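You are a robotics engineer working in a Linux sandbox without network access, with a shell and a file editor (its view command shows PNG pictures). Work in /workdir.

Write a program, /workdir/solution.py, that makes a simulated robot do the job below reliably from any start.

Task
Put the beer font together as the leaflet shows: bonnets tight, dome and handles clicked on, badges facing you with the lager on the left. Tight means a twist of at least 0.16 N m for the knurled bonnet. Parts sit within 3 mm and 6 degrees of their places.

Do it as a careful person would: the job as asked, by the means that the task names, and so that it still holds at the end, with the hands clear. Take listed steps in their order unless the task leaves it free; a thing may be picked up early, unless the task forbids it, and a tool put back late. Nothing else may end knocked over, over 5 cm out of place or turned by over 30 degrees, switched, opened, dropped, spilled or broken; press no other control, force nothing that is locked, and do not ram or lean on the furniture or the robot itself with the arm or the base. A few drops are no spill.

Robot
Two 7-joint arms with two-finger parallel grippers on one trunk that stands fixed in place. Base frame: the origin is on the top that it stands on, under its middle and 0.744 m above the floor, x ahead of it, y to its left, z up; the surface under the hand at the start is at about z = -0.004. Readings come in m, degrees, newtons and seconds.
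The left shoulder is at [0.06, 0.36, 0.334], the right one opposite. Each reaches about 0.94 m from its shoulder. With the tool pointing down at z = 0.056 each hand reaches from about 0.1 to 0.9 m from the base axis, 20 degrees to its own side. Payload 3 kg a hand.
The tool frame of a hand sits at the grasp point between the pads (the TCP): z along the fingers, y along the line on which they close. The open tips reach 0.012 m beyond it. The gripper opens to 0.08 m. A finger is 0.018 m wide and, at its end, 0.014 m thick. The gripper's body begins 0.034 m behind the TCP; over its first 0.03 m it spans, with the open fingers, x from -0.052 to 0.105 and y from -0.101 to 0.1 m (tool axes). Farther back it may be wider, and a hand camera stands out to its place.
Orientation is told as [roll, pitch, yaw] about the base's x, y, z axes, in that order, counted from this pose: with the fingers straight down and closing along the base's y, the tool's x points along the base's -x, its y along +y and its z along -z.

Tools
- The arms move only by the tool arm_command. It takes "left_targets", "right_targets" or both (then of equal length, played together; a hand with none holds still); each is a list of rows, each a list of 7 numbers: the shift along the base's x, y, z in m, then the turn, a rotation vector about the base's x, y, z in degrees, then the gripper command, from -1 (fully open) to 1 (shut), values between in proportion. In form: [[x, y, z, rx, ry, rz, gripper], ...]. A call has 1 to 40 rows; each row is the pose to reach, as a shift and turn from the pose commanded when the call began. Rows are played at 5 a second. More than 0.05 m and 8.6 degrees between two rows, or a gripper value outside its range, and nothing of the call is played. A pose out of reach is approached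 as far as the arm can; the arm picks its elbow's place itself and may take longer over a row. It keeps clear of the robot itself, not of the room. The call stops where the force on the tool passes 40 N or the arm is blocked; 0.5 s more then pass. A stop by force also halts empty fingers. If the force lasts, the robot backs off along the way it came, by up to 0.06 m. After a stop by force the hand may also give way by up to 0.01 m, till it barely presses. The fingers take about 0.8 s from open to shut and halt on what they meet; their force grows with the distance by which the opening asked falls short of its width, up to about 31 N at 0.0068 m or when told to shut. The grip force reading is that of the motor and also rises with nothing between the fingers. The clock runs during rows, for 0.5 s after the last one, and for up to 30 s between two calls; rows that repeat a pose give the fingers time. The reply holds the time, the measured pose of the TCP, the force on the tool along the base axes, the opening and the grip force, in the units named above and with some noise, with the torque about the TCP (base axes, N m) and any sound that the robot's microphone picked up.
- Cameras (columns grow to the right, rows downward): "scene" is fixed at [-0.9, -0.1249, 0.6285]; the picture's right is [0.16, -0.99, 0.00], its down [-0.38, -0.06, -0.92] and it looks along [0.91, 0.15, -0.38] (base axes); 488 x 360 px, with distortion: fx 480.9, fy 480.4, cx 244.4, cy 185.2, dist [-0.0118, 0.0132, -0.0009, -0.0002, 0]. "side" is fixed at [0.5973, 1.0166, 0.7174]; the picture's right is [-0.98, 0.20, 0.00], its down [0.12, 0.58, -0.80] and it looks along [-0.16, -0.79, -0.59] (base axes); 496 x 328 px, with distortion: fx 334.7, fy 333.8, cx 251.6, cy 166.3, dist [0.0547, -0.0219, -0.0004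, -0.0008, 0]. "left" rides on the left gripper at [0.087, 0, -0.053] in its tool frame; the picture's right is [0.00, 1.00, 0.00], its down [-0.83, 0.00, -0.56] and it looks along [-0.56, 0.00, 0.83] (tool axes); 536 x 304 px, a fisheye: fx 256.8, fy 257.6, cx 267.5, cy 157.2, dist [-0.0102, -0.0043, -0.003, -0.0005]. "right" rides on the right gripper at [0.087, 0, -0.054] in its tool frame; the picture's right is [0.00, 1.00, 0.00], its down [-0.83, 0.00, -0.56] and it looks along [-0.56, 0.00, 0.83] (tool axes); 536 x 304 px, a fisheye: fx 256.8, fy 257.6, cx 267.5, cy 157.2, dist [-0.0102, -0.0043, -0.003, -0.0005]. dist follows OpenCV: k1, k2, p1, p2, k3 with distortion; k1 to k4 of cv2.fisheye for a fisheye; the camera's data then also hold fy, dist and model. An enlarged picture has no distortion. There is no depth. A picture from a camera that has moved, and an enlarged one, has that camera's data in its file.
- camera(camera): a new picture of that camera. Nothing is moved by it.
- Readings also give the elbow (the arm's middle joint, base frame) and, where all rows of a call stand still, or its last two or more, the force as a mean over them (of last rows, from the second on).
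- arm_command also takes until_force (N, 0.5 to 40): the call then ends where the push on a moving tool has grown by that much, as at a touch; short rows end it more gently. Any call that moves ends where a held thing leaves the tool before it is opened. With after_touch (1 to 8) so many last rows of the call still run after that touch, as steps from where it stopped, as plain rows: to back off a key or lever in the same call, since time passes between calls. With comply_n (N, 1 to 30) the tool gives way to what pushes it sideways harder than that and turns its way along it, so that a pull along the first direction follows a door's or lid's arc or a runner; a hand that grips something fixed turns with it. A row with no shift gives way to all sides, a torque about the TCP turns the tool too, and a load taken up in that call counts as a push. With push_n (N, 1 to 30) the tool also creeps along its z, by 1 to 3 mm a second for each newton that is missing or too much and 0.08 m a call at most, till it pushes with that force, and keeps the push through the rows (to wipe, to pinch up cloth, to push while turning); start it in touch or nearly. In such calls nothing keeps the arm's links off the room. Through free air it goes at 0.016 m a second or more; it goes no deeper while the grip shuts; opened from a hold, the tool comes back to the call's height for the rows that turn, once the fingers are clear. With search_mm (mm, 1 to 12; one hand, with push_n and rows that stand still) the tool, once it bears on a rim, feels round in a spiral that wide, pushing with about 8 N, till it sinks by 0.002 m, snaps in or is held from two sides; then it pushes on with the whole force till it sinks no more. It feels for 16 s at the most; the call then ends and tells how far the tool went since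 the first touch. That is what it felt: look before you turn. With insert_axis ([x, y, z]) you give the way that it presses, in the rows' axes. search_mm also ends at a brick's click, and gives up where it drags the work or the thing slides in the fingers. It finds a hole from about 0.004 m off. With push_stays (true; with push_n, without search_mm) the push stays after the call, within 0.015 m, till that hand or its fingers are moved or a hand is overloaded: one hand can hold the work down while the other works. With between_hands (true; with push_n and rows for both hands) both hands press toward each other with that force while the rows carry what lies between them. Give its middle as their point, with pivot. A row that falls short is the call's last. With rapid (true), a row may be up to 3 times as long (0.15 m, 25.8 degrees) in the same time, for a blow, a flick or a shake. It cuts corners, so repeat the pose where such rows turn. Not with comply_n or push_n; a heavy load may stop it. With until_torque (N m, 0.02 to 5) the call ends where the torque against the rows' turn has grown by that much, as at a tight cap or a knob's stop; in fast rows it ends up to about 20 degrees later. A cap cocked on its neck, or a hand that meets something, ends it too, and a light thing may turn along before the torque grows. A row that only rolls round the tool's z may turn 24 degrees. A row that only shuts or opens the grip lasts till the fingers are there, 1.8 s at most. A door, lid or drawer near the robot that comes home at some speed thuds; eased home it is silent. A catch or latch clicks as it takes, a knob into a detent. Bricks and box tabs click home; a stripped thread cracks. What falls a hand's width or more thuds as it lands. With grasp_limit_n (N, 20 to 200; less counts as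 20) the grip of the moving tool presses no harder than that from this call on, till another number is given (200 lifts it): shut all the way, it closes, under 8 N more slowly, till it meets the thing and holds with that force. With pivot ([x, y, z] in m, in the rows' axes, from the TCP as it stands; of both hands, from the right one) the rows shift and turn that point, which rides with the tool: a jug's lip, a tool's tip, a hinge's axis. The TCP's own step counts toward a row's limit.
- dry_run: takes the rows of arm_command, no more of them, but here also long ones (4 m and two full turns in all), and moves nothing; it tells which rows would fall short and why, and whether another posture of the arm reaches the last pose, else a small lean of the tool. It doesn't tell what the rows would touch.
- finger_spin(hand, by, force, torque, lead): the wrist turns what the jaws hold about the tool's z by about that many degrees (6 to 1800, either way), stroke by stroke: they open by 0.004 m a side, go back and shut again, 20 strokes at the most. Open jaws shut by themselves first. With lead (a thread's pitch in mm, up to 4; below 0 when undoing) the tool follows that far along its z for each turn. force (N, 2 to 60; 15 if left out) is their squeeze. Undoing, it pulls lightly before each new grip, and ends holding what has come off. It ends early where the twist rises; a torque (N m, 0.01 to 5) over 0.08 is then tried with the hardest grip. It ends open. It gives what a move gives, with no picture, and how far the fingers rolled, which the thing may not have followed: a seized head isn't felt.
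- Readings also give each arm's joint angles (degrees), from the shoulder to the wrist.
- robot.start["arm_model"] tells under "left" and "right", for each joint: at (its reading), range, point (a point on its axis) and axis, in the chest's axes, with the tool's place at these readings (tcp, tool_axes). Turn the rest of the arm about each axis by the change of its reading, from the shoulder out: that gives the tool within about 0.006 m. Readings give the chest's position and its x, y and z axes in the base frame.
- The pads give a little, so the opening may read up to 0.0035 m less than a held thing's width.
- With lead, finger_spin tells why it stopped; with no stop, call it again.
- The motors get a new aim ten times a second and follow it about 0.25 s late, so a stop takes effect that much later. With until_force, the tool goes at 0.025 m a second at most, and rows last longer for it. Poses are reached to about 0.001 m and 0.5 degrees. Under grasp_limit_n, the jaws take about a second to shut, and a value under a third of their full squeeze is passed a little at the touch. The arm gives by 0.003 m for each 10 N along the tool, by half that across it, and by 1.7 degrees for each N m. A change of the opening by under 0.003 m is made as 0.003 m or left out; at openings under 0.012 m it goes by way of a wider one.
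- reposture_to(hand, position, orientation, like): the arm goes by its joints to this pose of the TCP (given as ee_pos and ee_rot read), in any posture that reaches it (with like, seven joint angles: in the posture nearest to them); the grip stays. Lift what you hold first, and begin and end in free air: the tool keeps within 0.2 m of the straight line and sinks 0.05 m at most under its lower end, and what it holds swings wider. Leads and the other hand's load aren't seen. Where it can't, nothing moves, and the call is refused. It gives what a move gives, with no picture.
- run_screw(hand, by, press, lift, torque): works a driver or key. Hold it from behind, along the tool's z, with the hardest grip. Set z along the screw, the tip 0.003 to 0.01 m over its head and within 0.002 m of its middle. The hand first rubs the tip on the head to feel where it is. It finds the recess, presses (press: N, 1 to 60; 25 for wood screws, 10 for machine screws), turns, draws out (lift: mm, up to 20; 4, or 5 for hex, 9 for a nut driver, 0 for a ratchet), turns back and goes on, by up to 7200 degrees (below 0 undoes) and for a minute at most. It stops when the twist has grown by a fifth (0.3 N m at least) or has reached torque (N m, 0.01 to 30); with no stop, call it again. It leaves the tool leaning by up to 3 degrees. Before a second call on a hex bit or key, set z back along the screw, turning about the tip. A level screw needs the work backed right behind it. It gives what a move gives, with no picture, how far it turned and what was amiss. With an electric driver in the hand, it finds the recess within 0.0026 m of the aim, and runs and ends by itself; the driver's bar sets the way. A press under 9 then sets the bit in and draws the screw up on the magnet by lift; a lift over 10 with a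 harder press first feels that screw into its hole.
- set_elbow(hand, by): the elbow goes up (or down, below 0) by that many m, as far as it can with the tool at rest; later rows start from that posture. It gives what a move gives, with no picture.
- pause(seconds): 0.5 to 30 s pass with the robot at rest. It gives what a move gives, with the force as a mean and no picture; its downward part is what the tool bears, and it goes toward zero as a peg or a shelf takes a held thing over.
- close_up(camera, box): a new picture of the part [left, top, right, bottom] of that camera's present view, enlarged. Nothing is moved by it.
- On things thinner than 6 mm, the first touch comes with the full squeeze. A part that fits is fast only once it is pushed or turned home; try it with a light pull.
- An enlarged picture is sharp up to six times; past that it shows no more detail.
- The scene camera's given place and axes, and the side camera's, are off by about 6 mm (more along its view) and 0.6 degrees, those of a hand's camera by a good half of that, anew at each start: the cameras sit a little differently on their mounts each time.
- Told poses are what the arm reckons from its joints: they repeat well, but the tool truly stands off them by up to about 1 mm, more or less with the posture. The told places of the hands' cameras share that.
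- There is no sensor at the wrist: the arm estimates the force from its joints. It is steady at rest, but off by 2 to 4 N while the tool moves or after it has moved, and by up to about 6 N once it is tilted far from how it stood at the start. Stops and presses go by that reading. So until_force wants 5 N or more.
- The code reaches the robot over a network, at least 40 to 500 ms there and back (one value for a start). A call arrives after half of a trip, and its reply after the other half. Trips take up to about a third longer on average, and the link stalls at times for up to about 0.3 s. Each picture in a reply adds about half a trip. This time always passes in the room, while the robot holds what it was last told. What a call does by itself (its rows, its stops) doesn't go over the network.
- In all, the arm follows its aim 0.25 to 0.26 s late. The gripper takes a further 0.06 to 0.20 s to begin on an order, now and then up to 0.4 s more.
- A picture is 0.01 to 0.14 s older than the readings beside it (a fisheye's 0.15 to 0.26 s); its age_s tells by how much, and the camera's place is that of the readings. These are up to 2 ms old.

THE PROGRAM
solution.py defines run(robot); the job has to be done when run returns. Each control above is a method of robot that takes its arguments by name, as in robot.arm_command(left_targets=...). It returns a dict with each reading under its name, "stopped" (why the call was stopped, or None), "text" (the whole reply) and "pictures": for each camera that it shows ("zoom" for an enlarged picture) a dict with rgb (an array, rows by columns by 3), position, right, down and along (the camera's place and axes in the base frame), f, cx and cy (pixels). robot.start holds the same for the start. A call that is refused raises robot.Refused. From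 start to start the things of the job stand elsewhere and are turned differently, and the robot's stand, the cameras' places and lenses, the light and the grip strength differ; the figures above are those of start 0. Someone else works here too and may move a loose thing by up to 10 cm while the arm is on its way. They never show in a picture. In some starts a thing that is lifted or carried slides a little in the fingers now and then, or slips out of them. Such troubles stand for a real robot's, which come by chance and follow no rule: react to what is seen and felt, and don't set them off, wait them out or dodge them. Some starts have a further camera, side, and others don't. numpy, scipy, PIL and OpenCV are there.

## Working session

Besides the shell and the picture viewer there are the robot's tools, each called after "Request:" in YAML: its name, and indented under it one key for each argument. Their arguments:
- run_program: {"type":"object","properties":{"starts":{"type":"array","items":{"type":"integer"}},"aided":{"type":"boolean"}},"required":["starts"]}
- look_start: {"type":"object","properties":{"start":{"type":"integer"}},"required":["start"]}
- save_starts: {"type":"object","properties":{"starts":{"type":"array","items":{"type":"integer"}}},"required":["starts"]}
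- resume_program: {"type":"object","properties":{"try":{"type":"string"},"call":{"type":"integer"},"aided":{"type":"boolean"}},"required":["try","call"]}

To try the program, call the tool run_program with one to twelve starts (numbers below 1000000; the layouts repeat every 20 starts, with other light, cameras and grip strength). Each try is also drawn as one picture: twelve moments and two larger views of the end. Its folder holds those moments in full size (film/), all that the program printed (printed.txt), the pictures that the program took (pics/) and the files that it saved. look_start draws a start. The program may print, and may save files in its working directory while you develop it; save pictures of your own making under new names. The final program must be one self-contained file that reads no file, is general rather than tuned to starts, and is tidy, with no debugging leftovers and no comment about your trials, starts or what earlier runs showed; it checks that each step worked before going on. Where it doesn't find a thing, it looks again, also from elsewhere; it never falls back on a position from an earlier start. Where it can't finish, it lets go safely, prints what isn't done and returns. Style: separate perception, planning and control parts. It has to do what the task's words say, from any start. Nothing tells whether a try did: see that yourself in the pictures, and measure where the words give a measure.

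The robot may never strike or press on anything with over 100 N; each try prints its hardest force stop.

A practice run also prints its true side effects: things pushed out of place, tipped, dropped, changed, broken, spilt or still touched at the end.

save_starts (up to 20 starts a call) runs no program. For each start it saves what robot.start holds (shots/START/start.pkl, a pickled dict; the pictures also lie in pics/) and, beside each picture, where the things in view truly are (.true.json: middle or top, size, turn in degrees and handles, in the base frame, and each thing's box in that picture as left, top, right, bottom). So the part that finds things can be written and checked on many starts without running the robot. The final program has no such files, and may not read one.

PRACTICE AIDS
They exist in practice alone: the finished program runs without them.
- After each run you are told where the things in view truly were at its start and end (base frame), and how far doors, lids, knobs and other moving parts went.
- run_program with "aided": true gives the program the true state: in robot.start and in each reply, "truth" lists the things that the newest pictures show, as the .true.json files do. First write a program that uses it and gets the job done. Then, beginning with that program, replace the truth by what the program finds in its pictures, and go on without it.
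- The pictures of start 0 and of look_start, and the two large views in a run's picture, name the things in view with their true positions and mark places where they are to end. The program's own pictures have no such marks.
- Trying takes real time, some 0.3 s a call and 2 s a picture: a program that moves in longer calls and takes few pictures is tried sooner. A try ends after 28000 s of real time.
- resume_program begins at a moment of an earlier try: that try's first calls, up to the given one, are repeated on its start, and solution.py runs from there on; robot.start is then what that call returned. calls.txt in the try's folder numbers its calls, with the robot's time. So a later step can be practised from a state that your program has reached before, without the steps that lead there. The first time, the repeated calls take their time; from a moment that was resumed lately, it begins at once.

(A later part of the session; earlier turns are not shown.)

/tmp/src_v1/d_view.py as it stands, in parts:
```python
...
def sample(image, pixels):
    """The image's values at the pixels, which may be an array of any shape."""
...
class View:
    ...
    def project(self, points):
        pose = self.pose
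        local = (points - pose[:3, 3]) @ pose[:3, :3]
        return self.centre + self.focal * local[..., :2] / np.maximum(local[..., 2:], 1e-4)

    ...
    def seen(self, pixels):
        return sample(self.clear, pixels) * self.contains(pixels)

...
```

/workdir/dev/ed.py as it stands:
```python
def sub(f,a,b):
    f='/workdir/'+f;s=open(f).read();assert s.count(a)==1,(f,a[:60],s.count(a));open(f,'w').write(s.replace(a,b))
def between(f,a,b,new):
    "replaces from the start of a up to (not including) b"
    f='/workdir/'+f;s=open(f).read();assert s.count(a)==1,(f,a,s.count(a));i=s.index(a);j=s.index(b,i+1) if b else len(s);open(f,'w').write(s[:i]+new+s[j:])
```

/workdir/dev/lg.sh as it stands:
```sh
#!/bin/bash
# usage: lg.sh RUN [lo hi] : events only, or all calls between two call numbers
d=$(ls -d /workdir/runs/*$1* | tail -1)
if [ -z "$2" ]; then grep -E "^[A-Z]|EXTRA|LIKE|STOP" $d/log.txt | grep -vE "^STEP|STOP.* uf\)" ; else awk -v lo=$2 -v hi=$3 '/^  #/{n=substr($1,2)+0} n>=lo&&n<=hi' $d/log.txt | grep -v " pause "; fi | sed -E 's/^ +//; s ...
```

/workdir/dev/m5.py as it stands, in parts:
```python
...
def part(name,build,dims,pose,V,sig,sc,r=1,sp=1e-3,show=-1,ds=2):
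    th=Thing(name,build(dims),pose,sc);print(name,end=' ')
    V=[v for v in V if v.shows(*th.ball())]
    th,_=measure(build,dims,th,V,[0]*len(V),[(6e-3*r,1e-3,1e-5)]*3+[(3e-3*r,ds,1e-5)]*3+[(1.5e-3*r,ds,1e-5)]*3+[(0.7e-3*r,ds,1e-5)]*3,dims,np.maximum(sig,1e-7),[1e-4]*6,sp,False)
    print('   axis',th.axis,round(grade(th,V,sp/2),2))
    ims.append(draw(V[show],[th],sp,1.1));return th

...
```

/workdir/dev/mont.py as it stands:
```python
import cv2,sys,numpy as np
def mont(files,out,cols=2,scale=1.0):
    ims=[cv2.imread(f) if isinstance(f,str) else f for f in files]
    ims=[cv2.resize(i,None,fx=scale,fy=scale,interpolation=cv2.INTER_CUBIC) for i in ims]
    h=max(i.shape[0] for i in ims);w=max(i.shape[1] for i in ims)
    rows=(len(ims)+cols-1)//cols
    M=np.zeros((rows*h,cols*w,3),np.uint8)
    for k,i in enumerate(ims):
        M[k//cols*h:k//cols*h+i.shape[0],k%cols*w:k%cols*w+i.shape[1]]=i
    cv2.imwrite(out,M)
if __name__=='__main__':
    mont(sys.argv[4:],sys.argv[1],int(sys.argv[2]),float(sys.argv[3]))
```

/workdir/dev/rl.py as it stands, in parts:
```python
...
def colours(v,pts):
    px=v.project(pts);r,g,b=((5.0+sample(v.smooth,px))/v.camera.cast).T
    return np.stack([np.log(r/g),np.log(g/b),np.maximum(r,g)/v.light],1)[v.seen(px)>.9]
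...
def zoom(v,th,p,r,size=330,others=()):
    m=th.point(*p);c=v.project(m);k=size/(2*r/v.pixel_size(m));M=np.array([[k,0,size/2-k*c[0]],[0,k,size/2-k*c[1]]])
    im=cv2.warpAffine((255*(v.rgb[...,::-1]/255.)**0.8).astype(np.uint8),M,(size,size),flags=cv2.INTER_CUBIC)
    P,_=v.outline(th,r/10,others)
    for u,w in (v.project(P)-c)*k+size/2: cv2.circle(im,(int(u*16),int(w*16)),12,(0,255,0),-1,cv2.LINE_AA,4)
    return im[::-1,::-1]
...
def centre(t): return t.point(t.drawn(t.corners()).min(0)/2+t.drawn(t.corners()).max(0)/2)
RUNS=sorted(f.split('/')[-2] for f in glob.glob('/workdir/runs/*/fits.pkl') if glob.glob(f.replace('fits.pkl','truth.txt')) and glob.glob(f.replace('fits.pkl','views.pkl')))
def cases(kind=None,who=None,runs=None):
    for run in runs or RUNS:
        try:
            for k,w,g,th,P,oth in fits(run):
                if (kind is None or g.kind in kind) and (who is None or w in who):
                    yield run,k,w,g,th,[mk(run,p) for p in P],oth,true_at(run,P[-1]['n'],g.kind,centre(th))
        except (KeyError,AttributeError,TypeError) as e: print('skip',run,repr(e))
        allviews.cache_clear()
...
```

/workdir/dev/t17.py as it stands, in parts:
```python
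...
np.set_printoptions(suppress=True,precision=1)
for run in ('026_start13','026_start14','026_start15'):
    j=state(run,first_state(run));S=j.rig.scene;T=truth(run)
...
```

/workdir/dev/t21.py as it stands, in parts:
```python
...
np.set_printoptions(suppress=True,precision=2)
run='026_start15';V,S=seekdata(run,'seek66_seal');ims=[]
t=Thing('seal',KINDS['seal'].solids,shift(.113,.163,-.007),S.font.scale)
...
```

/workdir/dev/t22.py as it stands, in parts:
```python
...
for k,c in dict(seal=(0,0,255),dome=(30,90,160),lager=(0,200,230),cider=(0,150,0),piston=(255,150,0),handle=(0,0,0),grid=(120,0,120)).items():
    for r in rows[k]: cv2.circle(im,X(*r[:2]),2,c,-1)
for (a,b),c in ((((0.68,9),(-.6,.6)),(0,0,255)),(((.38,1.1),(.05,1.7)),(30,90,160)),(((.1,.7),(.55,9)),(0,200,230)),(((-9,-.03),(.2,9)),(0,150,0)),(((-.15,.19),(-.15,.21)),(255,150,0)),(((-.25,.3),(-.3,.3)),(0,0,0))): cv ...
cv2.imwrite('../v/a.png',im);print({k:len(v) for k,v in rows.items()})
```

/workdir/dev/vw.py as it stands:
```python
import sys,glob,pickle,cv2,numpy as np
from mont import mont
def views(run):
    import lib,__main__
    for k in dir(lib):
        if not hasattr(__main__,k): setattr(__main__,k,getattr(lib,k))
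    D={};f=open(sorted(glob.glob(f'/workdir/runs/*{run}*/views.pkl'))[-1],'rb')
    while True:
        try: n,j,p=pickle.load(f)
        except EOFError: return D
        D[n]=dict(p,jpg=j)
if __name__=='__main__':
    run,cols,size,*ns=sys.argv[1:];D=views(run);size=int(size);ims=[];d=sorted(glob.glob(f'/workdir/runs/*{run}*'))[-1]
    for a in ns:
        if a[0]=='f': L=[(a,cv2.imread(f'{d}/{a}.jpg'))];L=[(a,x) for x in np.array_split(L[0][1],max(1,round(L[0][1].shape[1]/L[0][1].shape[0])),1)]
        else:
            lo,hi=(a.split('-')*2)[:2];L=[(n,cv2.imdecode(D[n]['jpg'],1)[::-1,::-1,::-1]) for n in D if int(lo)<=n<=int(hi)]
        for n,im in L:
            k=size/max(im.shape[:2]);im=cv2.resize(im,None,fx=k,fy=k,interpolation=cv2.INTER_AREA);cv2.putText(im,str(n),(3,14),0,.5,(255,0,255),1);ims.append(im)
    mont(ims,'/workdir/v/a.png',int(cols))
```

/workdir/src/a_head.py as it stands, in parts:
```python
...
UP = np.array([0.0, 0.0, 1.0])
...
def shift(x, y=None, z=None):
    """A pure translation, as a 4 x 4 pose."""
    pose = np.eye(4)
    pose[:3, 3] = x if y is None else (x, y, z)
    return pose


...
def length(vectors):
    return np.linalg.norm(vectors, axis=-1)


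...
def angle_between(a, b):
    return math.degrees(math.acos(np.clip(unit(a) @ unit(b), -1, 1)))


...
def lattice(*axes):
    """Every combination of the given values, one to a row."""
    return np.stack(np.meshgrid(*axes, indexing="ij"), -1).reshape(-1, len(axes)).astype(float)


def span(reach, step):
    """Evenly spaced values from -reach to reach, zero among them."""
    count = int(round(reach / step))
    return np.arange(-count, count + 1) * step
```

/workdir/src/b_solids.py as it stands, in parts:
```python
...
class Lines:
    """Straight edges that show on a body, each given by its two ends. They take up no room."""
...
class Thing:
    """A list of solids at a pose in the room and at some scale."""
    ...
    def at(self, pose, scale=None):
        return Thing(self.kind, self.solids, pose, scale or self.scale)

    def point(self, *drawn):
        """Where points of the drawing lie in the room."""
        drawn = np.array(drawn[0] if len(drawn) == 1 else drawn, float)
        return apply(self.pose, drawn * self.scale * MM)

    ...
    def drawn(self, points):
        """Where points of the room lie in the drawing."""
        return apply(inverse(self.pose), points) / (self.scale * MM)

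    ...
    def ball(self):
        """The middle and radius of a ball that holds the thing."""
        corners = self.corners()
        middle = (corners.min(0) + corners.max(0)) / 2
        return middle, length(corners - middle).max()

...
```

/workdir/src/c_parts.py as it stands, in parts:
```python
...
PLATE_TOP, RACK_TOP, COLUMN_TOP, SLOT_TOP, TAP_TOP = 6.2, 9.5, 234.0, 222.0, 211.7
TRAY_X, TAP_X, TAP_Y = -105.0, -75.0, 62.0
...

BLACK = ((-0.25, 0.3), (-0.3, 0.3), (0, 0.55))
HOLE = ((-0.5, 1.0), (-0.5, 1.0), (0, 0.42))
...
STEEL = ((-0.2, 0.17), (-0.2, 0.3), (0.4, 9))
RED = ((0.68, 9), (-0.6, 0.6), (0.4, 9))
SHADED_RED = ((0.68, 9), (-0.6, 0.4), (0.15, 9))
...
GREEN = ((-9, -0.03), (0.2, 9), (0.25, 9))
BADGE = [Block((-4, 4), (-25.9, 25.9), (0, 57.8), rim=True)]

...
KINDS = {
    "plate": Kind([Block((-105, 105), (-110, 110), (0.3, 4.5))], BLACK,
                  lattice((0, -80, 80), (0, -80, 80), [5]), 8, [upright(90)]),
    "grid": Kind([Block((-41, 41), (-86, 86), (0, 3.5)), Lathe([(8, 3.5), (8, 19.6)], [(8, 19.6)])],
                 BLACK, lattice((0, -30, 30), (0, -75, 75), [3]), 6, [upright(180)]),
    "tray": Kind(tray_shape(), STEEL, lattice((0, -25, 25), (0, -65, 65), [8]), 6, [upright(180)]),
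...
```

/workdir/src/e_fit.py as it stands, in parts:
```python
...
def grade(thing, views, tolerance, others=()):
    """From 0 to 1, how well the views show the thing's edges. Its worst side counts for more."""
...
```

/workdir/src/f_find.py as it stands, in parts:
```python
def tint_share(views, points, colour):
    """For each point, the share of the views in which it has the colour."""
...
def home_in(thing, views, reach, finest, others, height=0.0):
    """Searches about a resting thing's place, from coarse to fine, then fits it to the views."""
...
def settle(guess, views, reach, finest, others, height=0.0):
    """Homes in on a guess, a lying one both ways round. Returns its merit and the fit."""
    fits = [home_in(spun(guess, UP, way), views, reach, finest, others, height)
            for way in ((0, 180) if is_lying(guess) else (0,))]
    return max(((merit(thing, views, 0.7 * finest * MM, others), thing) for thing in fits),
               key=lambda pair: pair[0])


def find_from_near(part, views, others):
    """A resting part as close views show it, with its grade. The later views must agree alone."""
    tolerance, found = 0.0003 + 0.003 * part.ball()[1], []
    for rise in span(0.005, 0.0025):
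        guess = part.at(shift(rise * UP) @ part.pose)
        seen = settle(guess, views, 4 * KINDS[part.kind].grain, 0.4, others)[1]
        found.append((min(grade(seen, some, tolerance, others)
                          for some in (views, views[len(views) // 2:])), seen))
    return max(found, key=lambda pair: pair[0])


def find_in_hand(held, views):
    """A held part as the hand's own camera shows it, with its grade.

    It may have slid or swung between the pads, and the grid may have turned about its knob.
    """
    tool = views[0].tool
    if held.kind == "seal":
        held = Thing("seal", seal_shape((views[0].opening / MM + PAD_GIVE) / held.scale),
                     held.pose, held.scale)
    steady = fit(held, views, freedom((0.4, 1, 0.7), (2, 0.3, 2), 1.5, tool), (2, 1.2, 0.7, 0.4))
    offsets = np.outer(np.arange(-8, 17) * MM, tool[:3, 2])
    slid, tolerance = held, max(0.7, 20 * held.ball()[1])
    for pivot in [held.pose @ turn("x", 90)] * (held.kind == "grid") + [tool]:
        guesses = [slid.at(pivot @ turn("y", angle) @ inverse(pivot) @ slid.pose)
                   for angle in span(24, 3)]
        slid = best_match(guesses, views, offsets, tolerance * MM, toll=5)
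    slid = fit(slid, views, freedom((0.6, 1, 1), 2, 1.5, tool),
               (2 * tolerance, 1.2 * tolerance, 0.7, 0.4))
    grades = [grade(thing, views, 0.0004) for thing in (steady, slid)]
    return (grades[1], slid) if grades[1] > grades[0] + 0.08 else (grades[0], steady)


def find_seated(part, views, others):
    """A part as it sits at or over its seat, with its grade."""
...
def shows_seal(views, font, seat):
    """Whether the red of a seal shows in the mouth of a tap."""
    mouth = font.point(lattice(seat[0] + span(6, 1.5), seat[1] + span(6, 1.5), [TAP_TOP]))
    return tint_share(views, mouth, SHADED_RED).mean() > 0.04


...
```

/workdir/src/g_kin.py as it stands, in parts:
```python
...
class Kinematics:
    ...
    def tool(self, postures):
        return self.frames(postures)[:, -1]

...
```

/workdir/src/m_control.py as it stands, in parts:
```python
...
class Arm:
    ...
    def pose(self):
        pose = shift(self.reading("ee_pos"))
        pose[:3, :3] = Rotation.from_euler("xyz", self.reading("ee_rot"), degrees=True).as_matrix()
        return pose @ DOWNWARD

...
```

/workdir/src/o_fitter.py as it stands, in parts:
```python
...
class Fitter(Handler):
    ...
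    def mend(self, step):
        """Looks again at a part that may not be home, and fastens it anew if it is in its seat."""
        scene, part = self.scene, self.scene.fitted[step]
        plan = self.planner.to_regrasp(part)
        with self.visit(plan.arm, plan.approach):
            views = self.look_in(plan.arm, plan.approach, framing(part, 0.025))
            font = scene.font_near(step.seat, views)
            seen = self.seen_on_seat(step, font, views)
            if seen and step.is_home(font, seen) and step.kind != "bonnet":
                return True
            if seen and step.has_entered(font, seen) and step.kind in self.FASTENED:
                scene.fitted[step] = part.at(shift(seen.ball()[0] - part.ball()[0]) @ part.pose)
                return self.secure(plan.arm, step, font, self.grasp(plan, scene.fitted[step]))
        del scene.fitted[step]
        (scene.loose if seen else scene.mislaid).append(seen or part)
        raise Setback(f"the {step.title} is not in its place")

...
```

View /workdir/v/a.png

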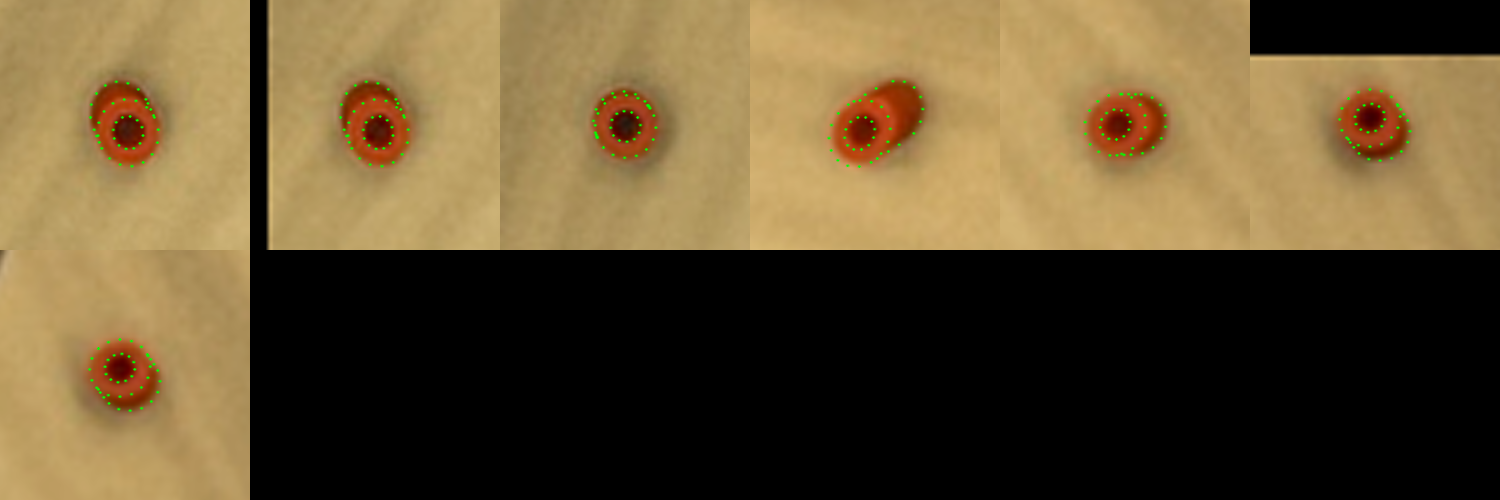

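```bash
cd /workdir/dev; sed -i 's/for r in rows\[k\]/for r in rows.get(k,[])/' t22.py; python t22.py 2>&1 | tail -3
```

```text
numpy/_core/_methods.py:136: RuntimeWarning: invalid value encountered in divide
  ret = um.true_divide(
{'tray': 24, 'piston': 102, 'bonnet': 149, 'dome': 24, 'seal': 46, 'handle': 163, 'lager': 19, 'cider': 12}
```

View /workdir/v/a.png

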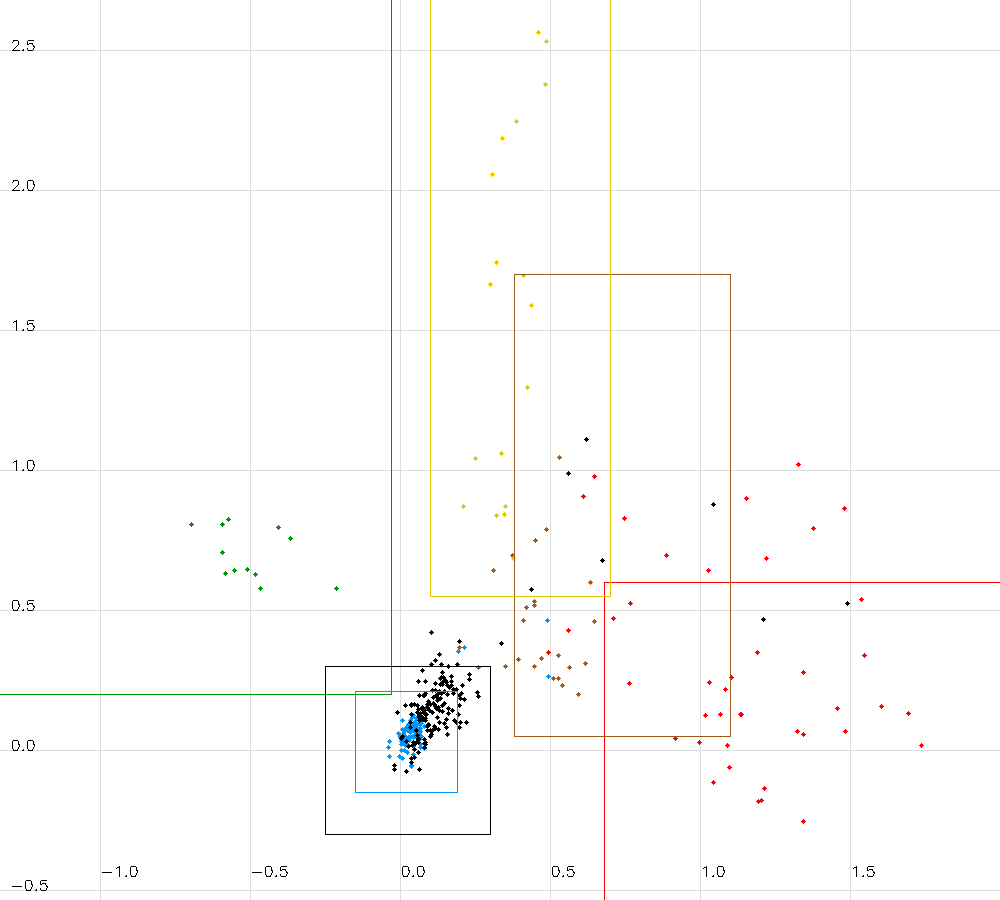

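```bash
cd /workdir/dev; cat > t23.py <<'E'
from rl import *
from mont import mont
np.set_printoptions(suppress=True,precision=2)
ims=[];WIDE=((0.55,9),(-.7,1.4),(.15,9))
for run,k,who,g,th,V,oth,x in cases(['seal','font']):
    if who=='inspect': c0=np.median(np.vstack([colours(v,th.point(KINDS['seal'].probes)) for v in V]),0)
    if g.kind=='font' and any(h.kind=='seal' for h in V[0].hand):
        s=np.sign(g.drawn(V[0].tool[:3,3])[1]);f=th;tag='empty'
    elif who in('seen_on_seat','install') and g.kind=='seal':
        f=[o for o in oth if o.kind=='font'][0];s=np.sign(f.drawn(g.origin)[1]);tag=f"full tilt {x and x['tilt']} g {grade(th,V,.0004,oth):.2f}"
    else: continue
    mouth=f.point(lattice(TAP_X+span(6,1.5),s*TAP_Y+span(6,1.5),[TAP_TOP]));C=np.vstack([colours(v,mouth) for v in V]);C=C[C[:,2]>.15];red=C[C[:,0]>.55]
    print(run[:3],k,c0,tag,f'{tint_share(V,mouth,SHADED_RED).mean():.2f} {tint_share(V,mouth,WIDE).mean():.2f}',np.median(red,0) if len(red) else '')
    ims.append(zoom(V[-1],f,(TAP_X,s*TAP_Y,TAP_TOP),.016,150))
mont(ims[:40],'/workdir/v/a.png',10)
E
python t23.py
```

```text
013 4 [1.06 0.34 1.27] empty 0.00 0.00 
015 4 [0.94 0.29 1.23] empty 0.00 0.00 
016 4 [0.94 0.29 1.21] empty 0.00 0.00 
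016 8 [1.05 0.33 1.25] empty 0.00 0.00 
017 17 [ 1.15 -0.01  1.05] empty 0.00 0.00 
017 19 [ 1.15 -0.01  1.05] full tilt 4 g 0.54 0.93 0.93 [ 1.16 -0.02  0.71]
017 32 [1.34 0.1  1.19] empty 0.00 0.00 
017 34 [1.34 0.1  1.19] full tilt 2 g 0.56 0.91 0.93 [1.14 0.11 0.74]
018 13 [1.06 0.31 0.97] empty 0.00 0.00 
018 17 [1.23 0.35 1.13] empty 0.00 0.00 
018 19 [1.23 0.35 1.13] full tilt 2 g 0.65 0.64 0.97 [1.22 0.37 1.  ]
018 25 [0.88 0.47 1.03] empty 0.00 0.00 
024 13 [0.9  0.45 1.02] empty 0.00 0.00 
024 15 [0.9  0.45 1.02] full tilt 2 g 0.51 0.10 0.94 [0.93 0.49 0.9 ]
024 28 [0.93 0.5  0.97] empty 0.00 0.00 
024 30 [0.93 0.5  0.97] full tilt 33 g 0.20 0.00 0.98 [1.02 0.65 0.95]
024 32 [0.93 0.5  0.97] full tilt 33 g 0.26 0.00 0.98 [1.02 0.64 1.  ]
026 13 [1.17 1.45 1.07] empty 0.00 0.00 
026 15 [1.17 1.45 1.07] full tilt 1 g 0.66 0.08 0.82 [1.06 0.97 0.61]
```

View /workdir/v/a.png

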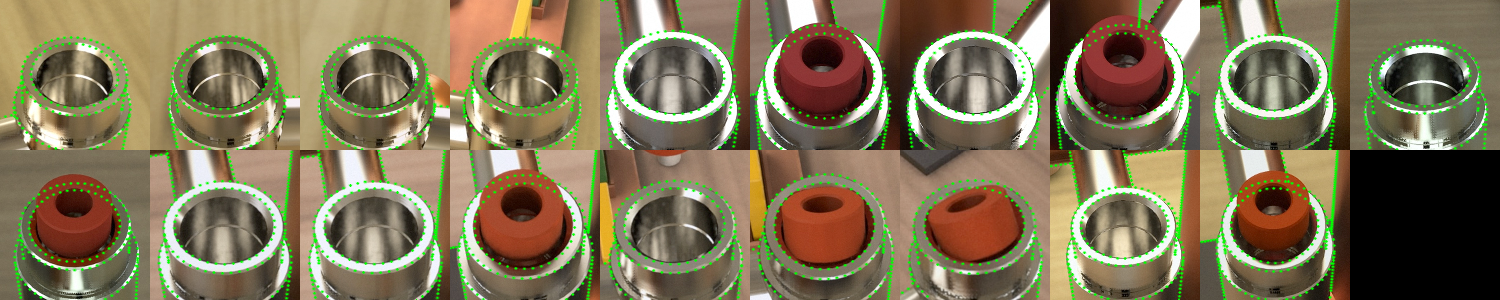

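```bash
cd /workdir/dev; cat > t24.py <<'E'
from rl import *
ims=[]
for run,k,who,g,th,V,oth,x in cases(['grid'],['inspect'],['026_start13','026_start15']):
    for v in V[:2]:
        Y,X=np.meshgrid(np.arange(-95,95,.125),np.arange(-47,47,.25));P=np.stack([X,Y,3.5+0*X],-1)
        im=(255*(sample(v.rgb,v.project(th.point(P)))[...,::-1]/255.)**.6).astype(np.uint8)
        for y in range(-90,91,10): cv2.line(im,(8*(y+95),0),(8*(y+95),22),(0,255,0));cv2.putText(im,str(y),(8*(y+95)+2,12),0,.4,(0,0,255))
        for xx in range(-40,41,10): cv2.line(im,(740,4*(xx+47)),(780,4*(xx+47)),(0,255,0))
        ims.append(im)
cv2.imwrite('../v/a.png',np.vstack([ims[0],ims[3]]))
E
python t24.py
```

```text
(no output)
```

View /workdir/v/a.png

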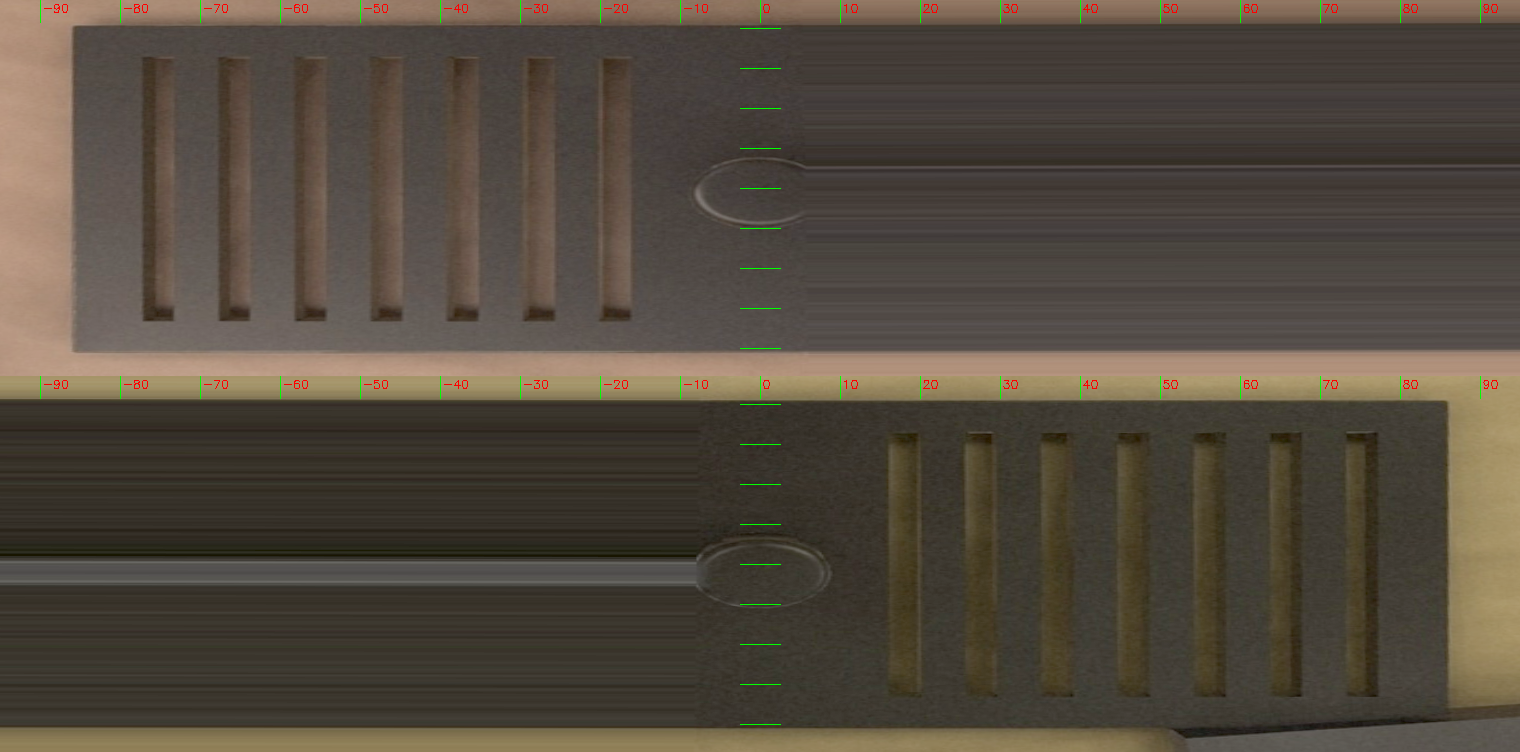

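```bash
cd /workdir/dev; cat > e1.py <<'E'
from ed import *
between('c_parts','RED = ((0.68, 9), (-0.6, 0.6)','BADGE = [','''RED = ((0.58, 9), (-0.7, 9), (0.3, 9))
COPPER = ((0.32, 1.3), (0, 9), (0.4, 9))
YELLOW = ((0, 0.75), (0.55, 9), (0.7, 9))
GREEN = ((-9, -0.03), (0.1, 9), (0.25, 9))
''')
sub('c_parts','BLACK = ((-0.25, 0.3), (-0.3, 0.3), (0, 0.55))','BLACK = ((-0.25, 0.33), (-0.3, 0.38), (0, 0.55))')
sub('f_find','tint_share(views, mouth, SHADED_RED).mean() > 0.04','tint_share(views, mouth, RED).mean() > 0.08')
between('f_find','def find_from_near','def find_in_hand','''def find_from_near(part, views, others):
    """A resting part as close views show it, with its grade. The later views must agree alone.

    Of fits that are about as good, it takes the one that has the part nearest to where it was.
    """
    fits = [home_in(part, views, 0.003, 0.4, others)]
    fits += [settle(part.at(shift(rise * UP) @ part.pose), views, 4 * KINDS[part.kind].grain, 0.4,
                    others)[1] for rise in span(0.005, 0.0025)]
    tolerances = np.array([1, 2, 4]) * (0.0003 + 0.003 * part.ball()[1])
    grades = np.array([[[grade(seen, some, tolerance, others) for tolerance in tolerances]
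                        for some in (views, views[len(views) // 2:])] for seen in fits]).min(1)
    moved = length(np.array([seen.ball()[0] for seen in fits]) - part.ball()[0])
    best = (grades.mean(1) - 10 * np.minimum(moved, 0.008)).argmax()
    return grades[best, 0], fits[best]


''')
E
cat ed.py; python e1.py; grep -n "RED\b" ../src/c_parts.py; ./build.sh dev/dbg.py 2>&1 | tail -1; cat lib.py | head -20; cat t10.py
```

```text
def sub(f,a,b):
    f='/workdir/'+f;s=open(f).read();assert s.count(a)==1,(f,a[:60],s.count(a));open(f,'w').write(s.replace(a,b))
def between(f,a,b,new):
    "replaces from the start of a up to (not including) b"
    f='/workdir/'+f;s=open(f).read();assert s.count(a)==1,(f,a,s.count(a));i=s.index(a);j=s.index(b,i+1) if b else len(s);open(f,'w').write(s[:i]+new+s[j:])
96:RED = ((0.68, 9), (-0.6, 0.6), (0.4, 9))
97:SHADED_RED = ((0.68, 9), (-0.6, 0.4), (0.15, 9))
117:    "seal": Kind(seal_shape(), RED, lattice((4, -4), (4, -4), [9]), 1.6,
import os
os.environ["OMP_NUM_THREADS"]=os.environ["OPENBLAS_NUM_THREADS"]="1"
import glob,os
for _f in sorted(glob.glob('/workdir/src/*.py')):
    exec(compile(open(_f).read(),_f,'exec'),globals())
import pickle
from mont import mont
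class Cam:
    def __init__(s): s.correction=np.eye(4)
def draw(view,things,spacing=1.5e-3,scale=1,flip=True,color=(0,255,0)):
    im=cv2.resize(view.rgb[...,::-1],None,fx=scale,fy=scale,interpolation=cv2.INTER_CUBIC)
    for t in things:
        P,_=view.outline(t,spacing)
        for u,v in (view.project(P)+0.5)*scale-0.5:
            cv2.circle(im,(int(u*16),int(v*16)),8,color,-1,cv2.LINE_AA,4)
    return im[::-1,::-1].copy() if flip else im
def unpack(p,cam):
    rgb=cv2.imdecode(p['jpg'],1);T=p['told']
    pic=dict(rgb=rgb,f=p['f'],cx=p['cx'],cy=p['cy'],position=T[:3,3],right=T[:3,0],down=T[:3,1],along=T[:3,2])
    v=View(pic,cam,*p['hand']);v.side=p['side']
from t7 import *
import time,sys
from tab import things
NAMES={'grid':1,'tray':1,'dome':1,'lager badge':1,'cider badge':1,'seal':2,'bonnet':2,'piston':2,'handle':2}
stand=Thing('s',stand_shape(),np.eye(4));ims=[]
for s in sys.argv[1:]:
    s,*show=s.split(':');s=int(s)
    V,F,f=loadcal(s);T=things(s);t=time.time()
    S=Scene(f,V);S.mask(V);l=S.leaflets[0];L=[x for x in T if 'leaflet' in x['name']]
    print(s,'leaf',round(grade(l,loadcal(s)[0],.003),2),L and l.drawn(L[0]['centre']).round(),end='')
    for n,c in NAMES.items():
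        R=S.seek(n,V,c+1,S.spots(KINDS[n].grain));out=[]
        for m,th in R:
            e=min([length(th.ball()[0]-x['centre']) for x in T if n in x['name']]+[9])
            out.append(f'{m*100:.0f}{"L" if is_lying(th) else ""}'+(f':{e*1e3:.0f}' if e<0.02 else 'x'))
            if n in show: ims+=crops(V,th,2,230)
        S.loose+=[th for m,th in R[:c]]
        print(f' {n[:4]}',' '.join(out),end=';')
    print(f' {time.time()-t:.0f}s')
    pickle.dump([(x.kind,x.pose,x.scale) for x in [S.rack,l]+S.loose],open(f'sc{s}.pkl','wb'))
if ims: mont(ims,'../v/a.png',8)Traceback (most recent call last):
  File "/workdir/dev/e1.py", line 2, in <module>
    between('c_parts','RED = ((0.68, 9), (-0.6, 0.6)','BADGE = [','''RED = ((0.58, 9), (-0.7, 9), (0.3, 9))
    ~~~~~~~^^^^^^^^^^^^^^^^^^^^^^^^^^^^^^^^^^^^^^^^^^^^^^^^^^^^^^^^^^^^^^^^^^^^^^^^^^^^^^^^^^^^^^^^^^^^^^^^
    COPPER = ((0.32, 1.3), (0, 9), (0.4, 9))
    ^^^^^^^^^^^^^^^^^^^^^^^^^^^^^^^^^^^^^^^^
    YELLOW = ((0, 0.75), (0.55, 9), (0.7, 9))
    ^^^^^^^^^^^^^^^^^^^^^^^^^^^^^^^^^^^^^^^^^
    GREEN = ((-9, -0.03), (0.1, 9), (0.25, 9))
    ^^^^^^^^^^^^^^^^^^^^^^^^^^^^^^^^^^^^^^^^^^
    ''')
    ^^^^
  File "/workdir/dev/ed.py", line 5, in between
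    f='/workdir/'+f;s=open(f).read();assert s.count(a)==1,(f,a,s.count(a));i=s.index(a);j=s.index(b,i+1) if b else len(s);open(f,'w').write(s[:i]+new+s[j:])
                      ~~~~^^^
FileNotFoundError: [Errno 2] No such file or directory: '/workdir/c_parts'
```

```bash
cd /workdir/dev; sed -i "s#f='/workdir/'+f;#f='/workdir/'+(f if '/' in f else f'src/{f}.py');#" ed.py; python e1.py; cat > t25.py <<'E'
from rl import *
import sys
np.set_printoptions(suppress=True,precision=1)
base=KINDS['grid'].solids[:2]
def slots(ys): return base+[Lines([[(-32,s*y,3.5),(32,s*y,3.5)] for s in (1,-1) for y in ys])]
M=[base,slots([16.1,44.7,73.3]),slots(16.1+9.53*np.arange(7))]
for run,k,who,g,th,V,oth,x in cases(['grid'],None,RUNS[int(sys.argv[1])::2]):
    o=[]
    for m in M:
        gg=Thing('grid',m,g.pose,g.scale)
        sc,t=find_from_near(gg,V,oth) if who=='inspect' else find_in_hand(gg,V) if who=='check_load' else find_seated(gg,V,oth)
        yaw=(np.degrees(np.arctan2(t.pose[1,1],t.pose[0,1]))-x['yaw']+90)%180-90
        o.append(f"{length(x['centre']-centre(t))*1e3:4.1f} y{yaw:3.0f} t{angle_between(t.axis,UP):2.0f} ({sc:.2f})")
    print(run[:3],run[9:],k,who[:5],len(V),'tilt',x['tilt'],' | '.join(o))
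E
python t25.py 0 > o0.txt & python t25.py 1 > o1.txt; wait; cat o0.txt o1.txt
```

```text
017 2 7 inspe 2 tilt 0  2.0 y  0 t 0 (0.56) |  2.1 y  0 t 0 (0.52) |  2.1 y  0 t 0 (0.46)
017 2 8 check 1 tilt 0  1.2 y  1 t 1 (0.60) |  1.1 y  0 t 1 (0.58) |  1.2 y  1 t 1 (0.61)
017 2 10 check 1 tilt 0  0.9 y -0 t 0 (0.60) |  1.1 y -0 t 0 (0.58) |  1.0 y -0 t 0 (0.55)
017 2 11 insta 2 tilt 0  1.0 y  0 t 0 (0.27) |  1.3 y  0 t 0 (0.36) |  1.4 y  0 t 0 (0.40)
018 12 10 inspe 2 tilt 0  1.0 y  0 t 0 (0.58) |  0.9 y  0 t 0 (0.45) |  0.9 y  0 t 0 (0.39)
018 12 11 check 1 tilt 3  2.4 y -0 t 6 (0.52) |  0.8 y -0 t 1 (0.31) |  0.4 y -0 t 3 (0.61)
018 12 13 check 1 tilt 3  0.8 y  0 t 3 (0.31) |  1.5 y -0 t 3 (0.37) |  1.4 y -0 t 3 (0.36)
018 12 14 check 1 tilt 1  3.5 y  0 t 2 (0.36) |  1.7 y -0 t 1 (0.36) |  1.7 y -0 t 1 (0.37)
018 12 15 check 1 tilt 1  1.1 y  0 t 1 (0.35) |  2.1 y -0 t 1 (0.37) |  2.0 y -0 t 1 (0.38)
018 12 16 check 1 tilt 45  4.8 y -1 t 9 (0.18) |  3.1 y 13 t 0 (0.01) |  3.1 y 13 t 0 (0.02)
018 12 17 check 1 tilt 44  4.3 y -1 t 9 (0.19) |  3.4 y 14 t 0 (0.00) |  3.3 y 14 t 1 (0.01)
018 12 18 inspe 2 tilt 0  0.6 y -0 t 0 (0.53) |  0.4 y -0 t 0 (0.44) |  0.2 y -0 t 0 (0.40)
018 12 19 check 1 tilt 0  1.0 y -0 t 0 (0.43) |  1.0 y -0 t 0 (0.56) |  1.0 y -0 t 0 (0.58)
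018 12 21 check 1 tilt 0  1.0 y  0 t 0 (0.38) |  1.0 y  0 t 0 (0.41) |  0.9 y  0 t 0 (0.38)
018 12 22 seen_ 2 tilt 0  0.9 y  0 t 1 (0.28) |  0.5 y  0 t 0 (0.24) |  0.4 y  0 t 0 (0.25)
026 14 27 inspe 4 tilt 0  0.9 y -0 t 0 (0.66) |  0.8 y -0 t 0 (0.61) |  0.8 y -0 t 0 (0.54)
026 14 28 check 2 tilt 0  1.0 y -1 t 0 (0.61) |  0.8 y -0 t 0 (0.62) |  0.8 y -0 t 0 (0.62)
026 14 30 check 2 tilt 0  0.8 y  0 t 0 (0.65) |  0.8 y  0 t 0 (0.66) |  0.8 y  0 t 0 (0.57)
026 14 31 seen_ 4 tilt 2  4.2 y -0 t 1 (0.37) |  3.9 y -0 t 1 (0.33) |  4.3 y -0 t 1 (0.31)
026 14 33 seen_ 4 tilt 2  4.2 y  0 t 1 (0.36) |  0.5 y  0 t 2 (0.27) |  0.5 y  0 t 2 (0.27)
026 14 34 inspe 4 tilt 2  8.8 y  0 t 1 (0.41) |  4.1 y  0 t 0 (0.31) |  3.6 y  0 t 0 (0.29)
018 11 6 inspe 2 tilt 0  1.0 y -0 t 0 (0.64) |  0.9 y -0 t 0 (0.54) |  0.9 y -0 t 0 (0.48)
018 11 7 check 1 tilt 0  0.6 y -0 t 0 (0.55) |  0.7 y -0 t 0 (0.65) |  0.7 y -0 t 0 (0.61)
018 11 9 check 1 tilt 0  0.3 y  0 t 0 (0.62) |  0.3 y  0 t 0 (0.64) |  0.3 y  0 t 0 (0.53)
018 11 10 seen_ 2 tilt 0  0.9 y  0 t 0 (0.38) |  0.8 y  0 t 0 (0.44) |  0.8 y  0 t 0 (0.47)
020 12 21 inspe 4 tilt 0  0.9 y  0 t 0 (0.57) |  0.8 y  0 t 0 (0.47) |  0.8 y  0 t 0 (0.42)
020 12 22 check 2 tilt 0  0.4 y  0 t 0 (0.49) |  0.3 y  0 t 0 (0.51) |  0.3 y  0 t 0 (0.51)
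020 12 23 check 2 tilt 4  0.6 y -0 t 4 (0.52) |  0.5 y -0 t 4 (0.50) |  0.5 y -0 t 4 (0.52)
024 12 6 inspe 4 tilt 0  1.0 y  0 t 0 (0.55) |  0.9 y  0 t 0 (0.46) |  0.9 y  0 t 0 (0.41)
024 12 7 check 2 tilt 0  0.9 y  0 t 0 (0.53) |  0.9 y  0 t 0 (0.53) |  0.9 y  0 t 0 (0.53)
024 12 9 check 2 tilt 1  1.5 y  0 t 1 (0.50) |  1.5 y  0 t 1 (0.48) |  1.5 y  0 t 1 (0.44)
024 12 10 seen_ 4 tilt 0  1.0 y  0 t 0 (0.28) |  1.0 y  0 t 0 (0.35) |  1.0 y  0 t 0 (0.35)
026 13 9 inspe 4 tilt 0  1.5 y  0 t 0 (0.61) |  1.4 y  0 t 0 (0.51) |  1.4 y  0 t 0 (0.46)
026 13 10 check 2 tilt 0  1.0 y  0 t 0 (0.57) |  1.1 y  0 t 0 (0.56) |  1.1 y  0 t 0 (0.57)
026 13 12 check 2 tilt 0  1.9 y  0 t 0 (0.38) |  1.8 y  0 t 0 (0.37) |  1.8 y  0 t 0 (0.35)
026 13 13 seen_ 4 tilt 5  6.7 y -1 t 1 (0.16) |  4.5 y -1 t 1 (0.22) |  2.3 y -0 t 5 (0.13)
026 13 15 seen_ 4 tilt 5  3.5 y -0 t 2 (0.19) |  1.4 y -0 t 2 (0.11) |  2.2 y -0 t 5 (0.13)
026 15 6 inspe 4 tilt 0  0.4 y -0 t 0 (0.70) |  0.4 y -0 t 0 (0.57) |  0.4 y -0 t 0 (0.51)
026 15 7 check 2 tilt 0  0.6 y -0 t 0 (0.69) |  0.6 y -0 t 0 (0.68) |  0.6 y -0 t 0 (0.70)
026 15 9 check 2 tilt 1  1.1 y -0 t 0 (0.56) |  1.0 y -0 t 1 (0.52) |  1.0 y -0 t 1 (0.50)
026 15 10 seen_ 4 tilt 0  5.2 y -0 t 4 (0.24) |  1.5 y -0 t 1 (0.28) |  0.8 y -0 t 0 (0.37)
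```

```bash
cd /workdir; grep -h -E "ENTER (dome|.*badge|.*handle)" runs/0[12]*/log.txt | cut -c1-100 | tail -16; W=200 dev/lg.sh 026_start15 138 141 | grep "^#"; grep -A22 -E "^140 " runs/026_start15/texts.txt | grep -i -E "stopped|felt|search" | cut -c1-400; cat src/h_space.py | sed -n 1,200p
```

```text
ENTER dome True [-1.25 -0.45  2.97] true-belief [0.3 0.3 0.5] tilt 0/0
ENTER lager badge True [ 0.37 -1.    0.5 ] true-belief [-0.2  0.8  1.5] tilt 1/0
ENTER cider badge True [-0.1  -0.11  1.27] true-belief [-0.1 -0.2  0.2] tilt 0/0
ENTER left handle True [ 0.14 -0.21 -2.1 ] true-belief [0.  0.4 3.5] tilt 1/0
ENTER right handle True [ 4.96  0.41 -2.26] true-belief [-2.1 -0.8  2.5] tilt 6/0
#138 l 2x[-0.4,-0.8,-15.3] uf=12 [308.8,-27.0,47.0] F [-2.3,0.7,0.1] w 13.8 39.3  
#139 l 10x[0.0,0.0,-23.5] uf=7 [308.9,-27.6,41.6] F [-1.5,1.2,-1.1] w 13.8 39.0  STOP row 5 (left uf) 
#140 l 3x[0.0,0.0,0.0] push_n=10 search_mm=4 insert_axis=[0,0,-1] [305.8,-25.3,34.2] F [-1.0,1.8,3.1] w 13.8 39.3  STOP row 3 (left hand): it sank and bears again,or is held from two sides; the comman
#141 l 5x[0.0,0.0,-10.7] uf=7 [305.8,-25.6,34.2] F [-1.3,1.6,2.3] w 13.8 39.1  STOP row 3 (left uf) 

class Balls:
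    """An obstacle made of balls."""

    def __init__(self, middles, radii):
        self.middles, self.radii = middles, radii

    def corners(self):
        return np.vstack([self.middles - self.radii[:, None], self.middles + self.radii[:, None]])

    def distance(self, points):
        return (cdist(points, self.middles) - self.radii).min(1)


def finger_points(opening, spacing):
    return Thing("fingers", finger_shape(opening), np.eye(4)).surface(spacing)


def body_points(spacing):
    return Thing("hand", HAND_BODY, np.eye(4)).surface(spacing)


class Space:
    """What one arm must keep clear of, with its fingers so far open and perhaps with a load."""

    AMPLE = 0.04
    FROM_ITSELF = 0.012

    def __init__(self, kinematics, obstacles, table, opening, load=None):
        self.kinematics, self.table = kinematics, table
        self.obstacles = [(o, o.corners().min(0), o.corners().max(0)) for o in obstacles]
        self.hand = np.vstack([finger_points(opening, 0.015), body_points(0.03),
                               *([load.surface(0.03)] if load else [])])

    def gap(self, points, radii=0.0, table=True):
        """The least gap of each row of balls to the obstacles and the table, up to AMPLE."""
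        radii = np.broadcast_to(radii, points.shape[1])
        gaps = np.minimum((points[..., 2] - radii).min(1) - self.table, self.AMPLE)
        if not table:
            gaps[gaps > 0.001] = self.AMPLE
        reach = radii.max() + self.AMPLE
        lows, highs = points.min(1) - reach, points.max(1) + reach
        for obstacle, low, high in self.obstacles:
            rows = np.flatnonzero(((lows < high) & (highs > low)).all(1))
            near = points[rows]
            row, column = np.nonzero(((near > low - reach) & (near < high + reach)).all(2))
            if len(row):
                depth = obstacle.distance(near[row, column]) - radii[column]
                np.minimum.at(gaps, rows[row], depth)
        return gaps

    def tool_gap(self, poses):
        return self.gap(carried(poses, self.hand))

    def tightness(self, ways, points, least, weight, table=True):
        """Grows as points of the tool come near obstacles on each way; inf under the least gap."""
        gaps = np.full(len(ways), self.AMPLE)
        for poses in ways.swapaxes(0, 1):
            rows = np.flatnonzero(gaps > least)
            gaps[rows] = np.minimum(gaps[rows], self.gap(carried(poses[rows], points), 0, table))
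        return np.where(gaps > least, weight / np.maximum(gaps, least) - weight / self.AMPLE, np.inf)

    def arm_gap(self, postures):
        kinematics = self.kinematics
        frames = kinematics.frames(postures)
        balls, radii, link = kinematics.balls(frames), kinematics.radii, kinematics.ball_link
        gaps = self.gap(balls[:, link >= 2], radii[link >= 2] + 0.004)
        outer = np.concatenate([balls[:, link >= 4], carried(frames[:, -1], self.hand)], 1)
        room = np.concatenate([radii[link >= 4], np.zeros(len(self.hand))]) + self.FROM_ITSELF
        for index in np.flatnonzero(link < 2):
            apart = length(outer - balls[:, index, None]) - room - radii[index]
            gaps = np.minimum(gaps, apart.min(1))
        return gaps

    def whole_gap(self, postures):
        return np.minimum(self.arm_gap(postures), self.tool_gap(self.kinematics.tool(postures)))

    def reach(self, ways, thorough=False):
        """The best first posture for each way of tool poses, and its cost (inf if there is none).

        Postures are sought from the usual ones and, to be thorough, from wild guesses as well.
        """
        best, costs = np.zeros((len(ways), 7)), np.full(len(ways), np.inf)
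        random = np.random.default_rng(0)
        for leans, good_enough in [((0,), 0), ((35, -35, 75, -75), 0.3), (None, 1.2)][:2 + thorough]:
            rows = np.flatnonzero(costs > good_enough)
            if not len(rows):
                break
            angles = leans or random.uniform(-140, 140, np.clip(4000 // len(rows), 8, 80))
            seeds = np.vstack([self.kinematics.seeds(ways[rows, 0], lean) for lean in angles])
            if leans is None:
                seeds += random.normal(0, (15, 40, 15, 15, 70, 30, 70), seeds.shape)
            rows = np.tile(rows, len(angles))
            for row, posture, cost in zip(rows, *self.follow(ways[rows], seeds)):
                if cost < costs[row]:
                    best[row], costs[row] = posture, cost
        return best, costs

    def follow(self, ways, seeds):
        """For each way, the first posture near its seed and the worst awkwardness from there on."""
        postures, costs = np.array([seeds] * ways.shape[1]), np.zeros(len(ways))
        for index, poses in enumerate(ways.swapaxes(0, 1)):
            rows = np.flatnonzero(np.isfinite(costs))
            before = postures[max(index - 1, 0), rows]
            found, good = self.kinematics.solve(poses[rows], before, 10 if index else 30)
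            if index:
                good &= np.abs(found - before).max(1) < 28
            postures[index, rows], costs[rows[~good]] = found, np.inf
            if good.any():
                costs[rows[good]] = np.maximum(costs[rows[good]], self.awkwardness(found[good]))
        return postures[0], costs

    def awkwardness(self, postures):
        """Grows near obstacles and the joints' ends, and with an odd elbow or a straight wrist."""
        gap = self.arm_gap(postures)
        elbow = self.kinematics.frames(postures)[:, 3, 2, 3]
        cost = (1.5 * (1 - gap / self.AMPLE) ** 2
                + np.clip(1 - self.kinematics.slack(postures) / 12, 0, 1) ** 2
                + 3 * np.maximum(0.55 - elbow, 0) + (postures[:, 2] / 150) ** 2
                + np.clip((57 - postures[:, 3]) / 30, 0, 2) ** 2
                + np.clip((postures[:, 3] - 140) / 35, 0, 1) ** 2
                + np.clip((20 - postures[:, 5]) / 35, 0, 2) ** 2)
        return np.where(gap > 0, cost, np.inf)

    def route(self, start, goal, avoid=()):
        """Postures that lead from start to goal in straight moves of the joints, or None."""
        kinematics = self.kinematics
        ends = np.array([start, goal])
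        end_points = kinematics.tool(ends)[:, :3, 3]
        end_gaps = np.minimum(self.whole_gap(ends) - 0.002, 0.008)

        def clear(postures):
            away = cdist(kinematics.tool(postures)[:, :3, 3], end_points)
            return self.whole_gap(postures) > np.minimum((end_gaps + 0.12 * away).min(1), 0.025)

        def passable(a, b):
            if any(np.abs(np.concatenate([a, b]) - move).max() < 3 for move in avoid):
                return False
            postures = np.linspace(a, b, int(length((b - a) * JOINT_LEVERS) / 0.8) + 3)
            track = kinematics.tool(postures)[:, :3, 3]
            if (track[:, 2].min() < track[[0, -1], 2].min() - 0.035
                    or length(track - np.linspace(track[0], track[-1], len(track))).max() > 0.16):
                return False
            return clear(postures[1::6]).all() and clear(postures).all()

        if passable(start, goal):
            return [goal]
        random = np.random.default_rng(len(avoid))
        nodes, known = ends, {(0, 1): False}
        for spread in (0, 12, 25, 40):
            extra = self.raised(np.linspace(start, goal, 5))
            if spread:
                extra = np.vstack([nodes, extra])
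                extra = extra[random.integers(len(extra), size=90)]
                extra = np.clip(extra + random.normal(0, spread, extra.shape), *kinematics.limits)
            nodes = np.vstack([nodes, extra[clear(extra)]])
            weights = cdist(nodes * JOINT_LEVERS, nodes * JOINT_LEVERS) + 8
            for _ in range(150):
                for (i, j), good in known.items():
                    if not good:
                        weights[i, j] = weights[j, i] = np.inf
                before = dijkstra(weights, indices=1, return_predecessors=True)[1]
                if before[0] < 0:
                    break
                chain = [0]
                while chain[-1] != 1:
                    chain.append(before[chain[-1]])
                for pair in zip(chain, chain[1:]):
                    if pair not in known:
                        known[pair] = passable(*nodes[list(pair)])
                    if not known[pair]:
                        break
                else:
                    return list(nodes[chain[1:]])
        return None

    def detour(self, start, goal):
        """A route by way of the parked posture, or None."""
        out = self.route(start, PARKED)
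        back = out and self.route(PARKED, goal)
        return back and out + back

    def raised(self, postures):
        """The postures, and others like them with the tool higher or farther from the shoulder."""
        kinematics, found = self.kinematics, [postures[1:-1]]
        tools = kinematics.tool(postures)
        outward = unit((tools[:, :3, 3] - kinematics.shoulder) * [1, 1, 0])
        for rise, out in ((0.06, 0), (0.14, 0), (0.25, 0), (0.36, 0), (0.05, 0.08), (0.3, 0.1),
                          (0.05, -0.08), (0.3, -0.08)):
            poses = tools.copy()
            poses[:, :3, 3] += outward * out
            poses[:, 2, 3] = np.minimum(poses[:, 2, 3] + rise, 0.5)
            solutions, good = kinematics.solve(poses, postures)
            found.append(solutions[good])
        return np.vstack(found)
```

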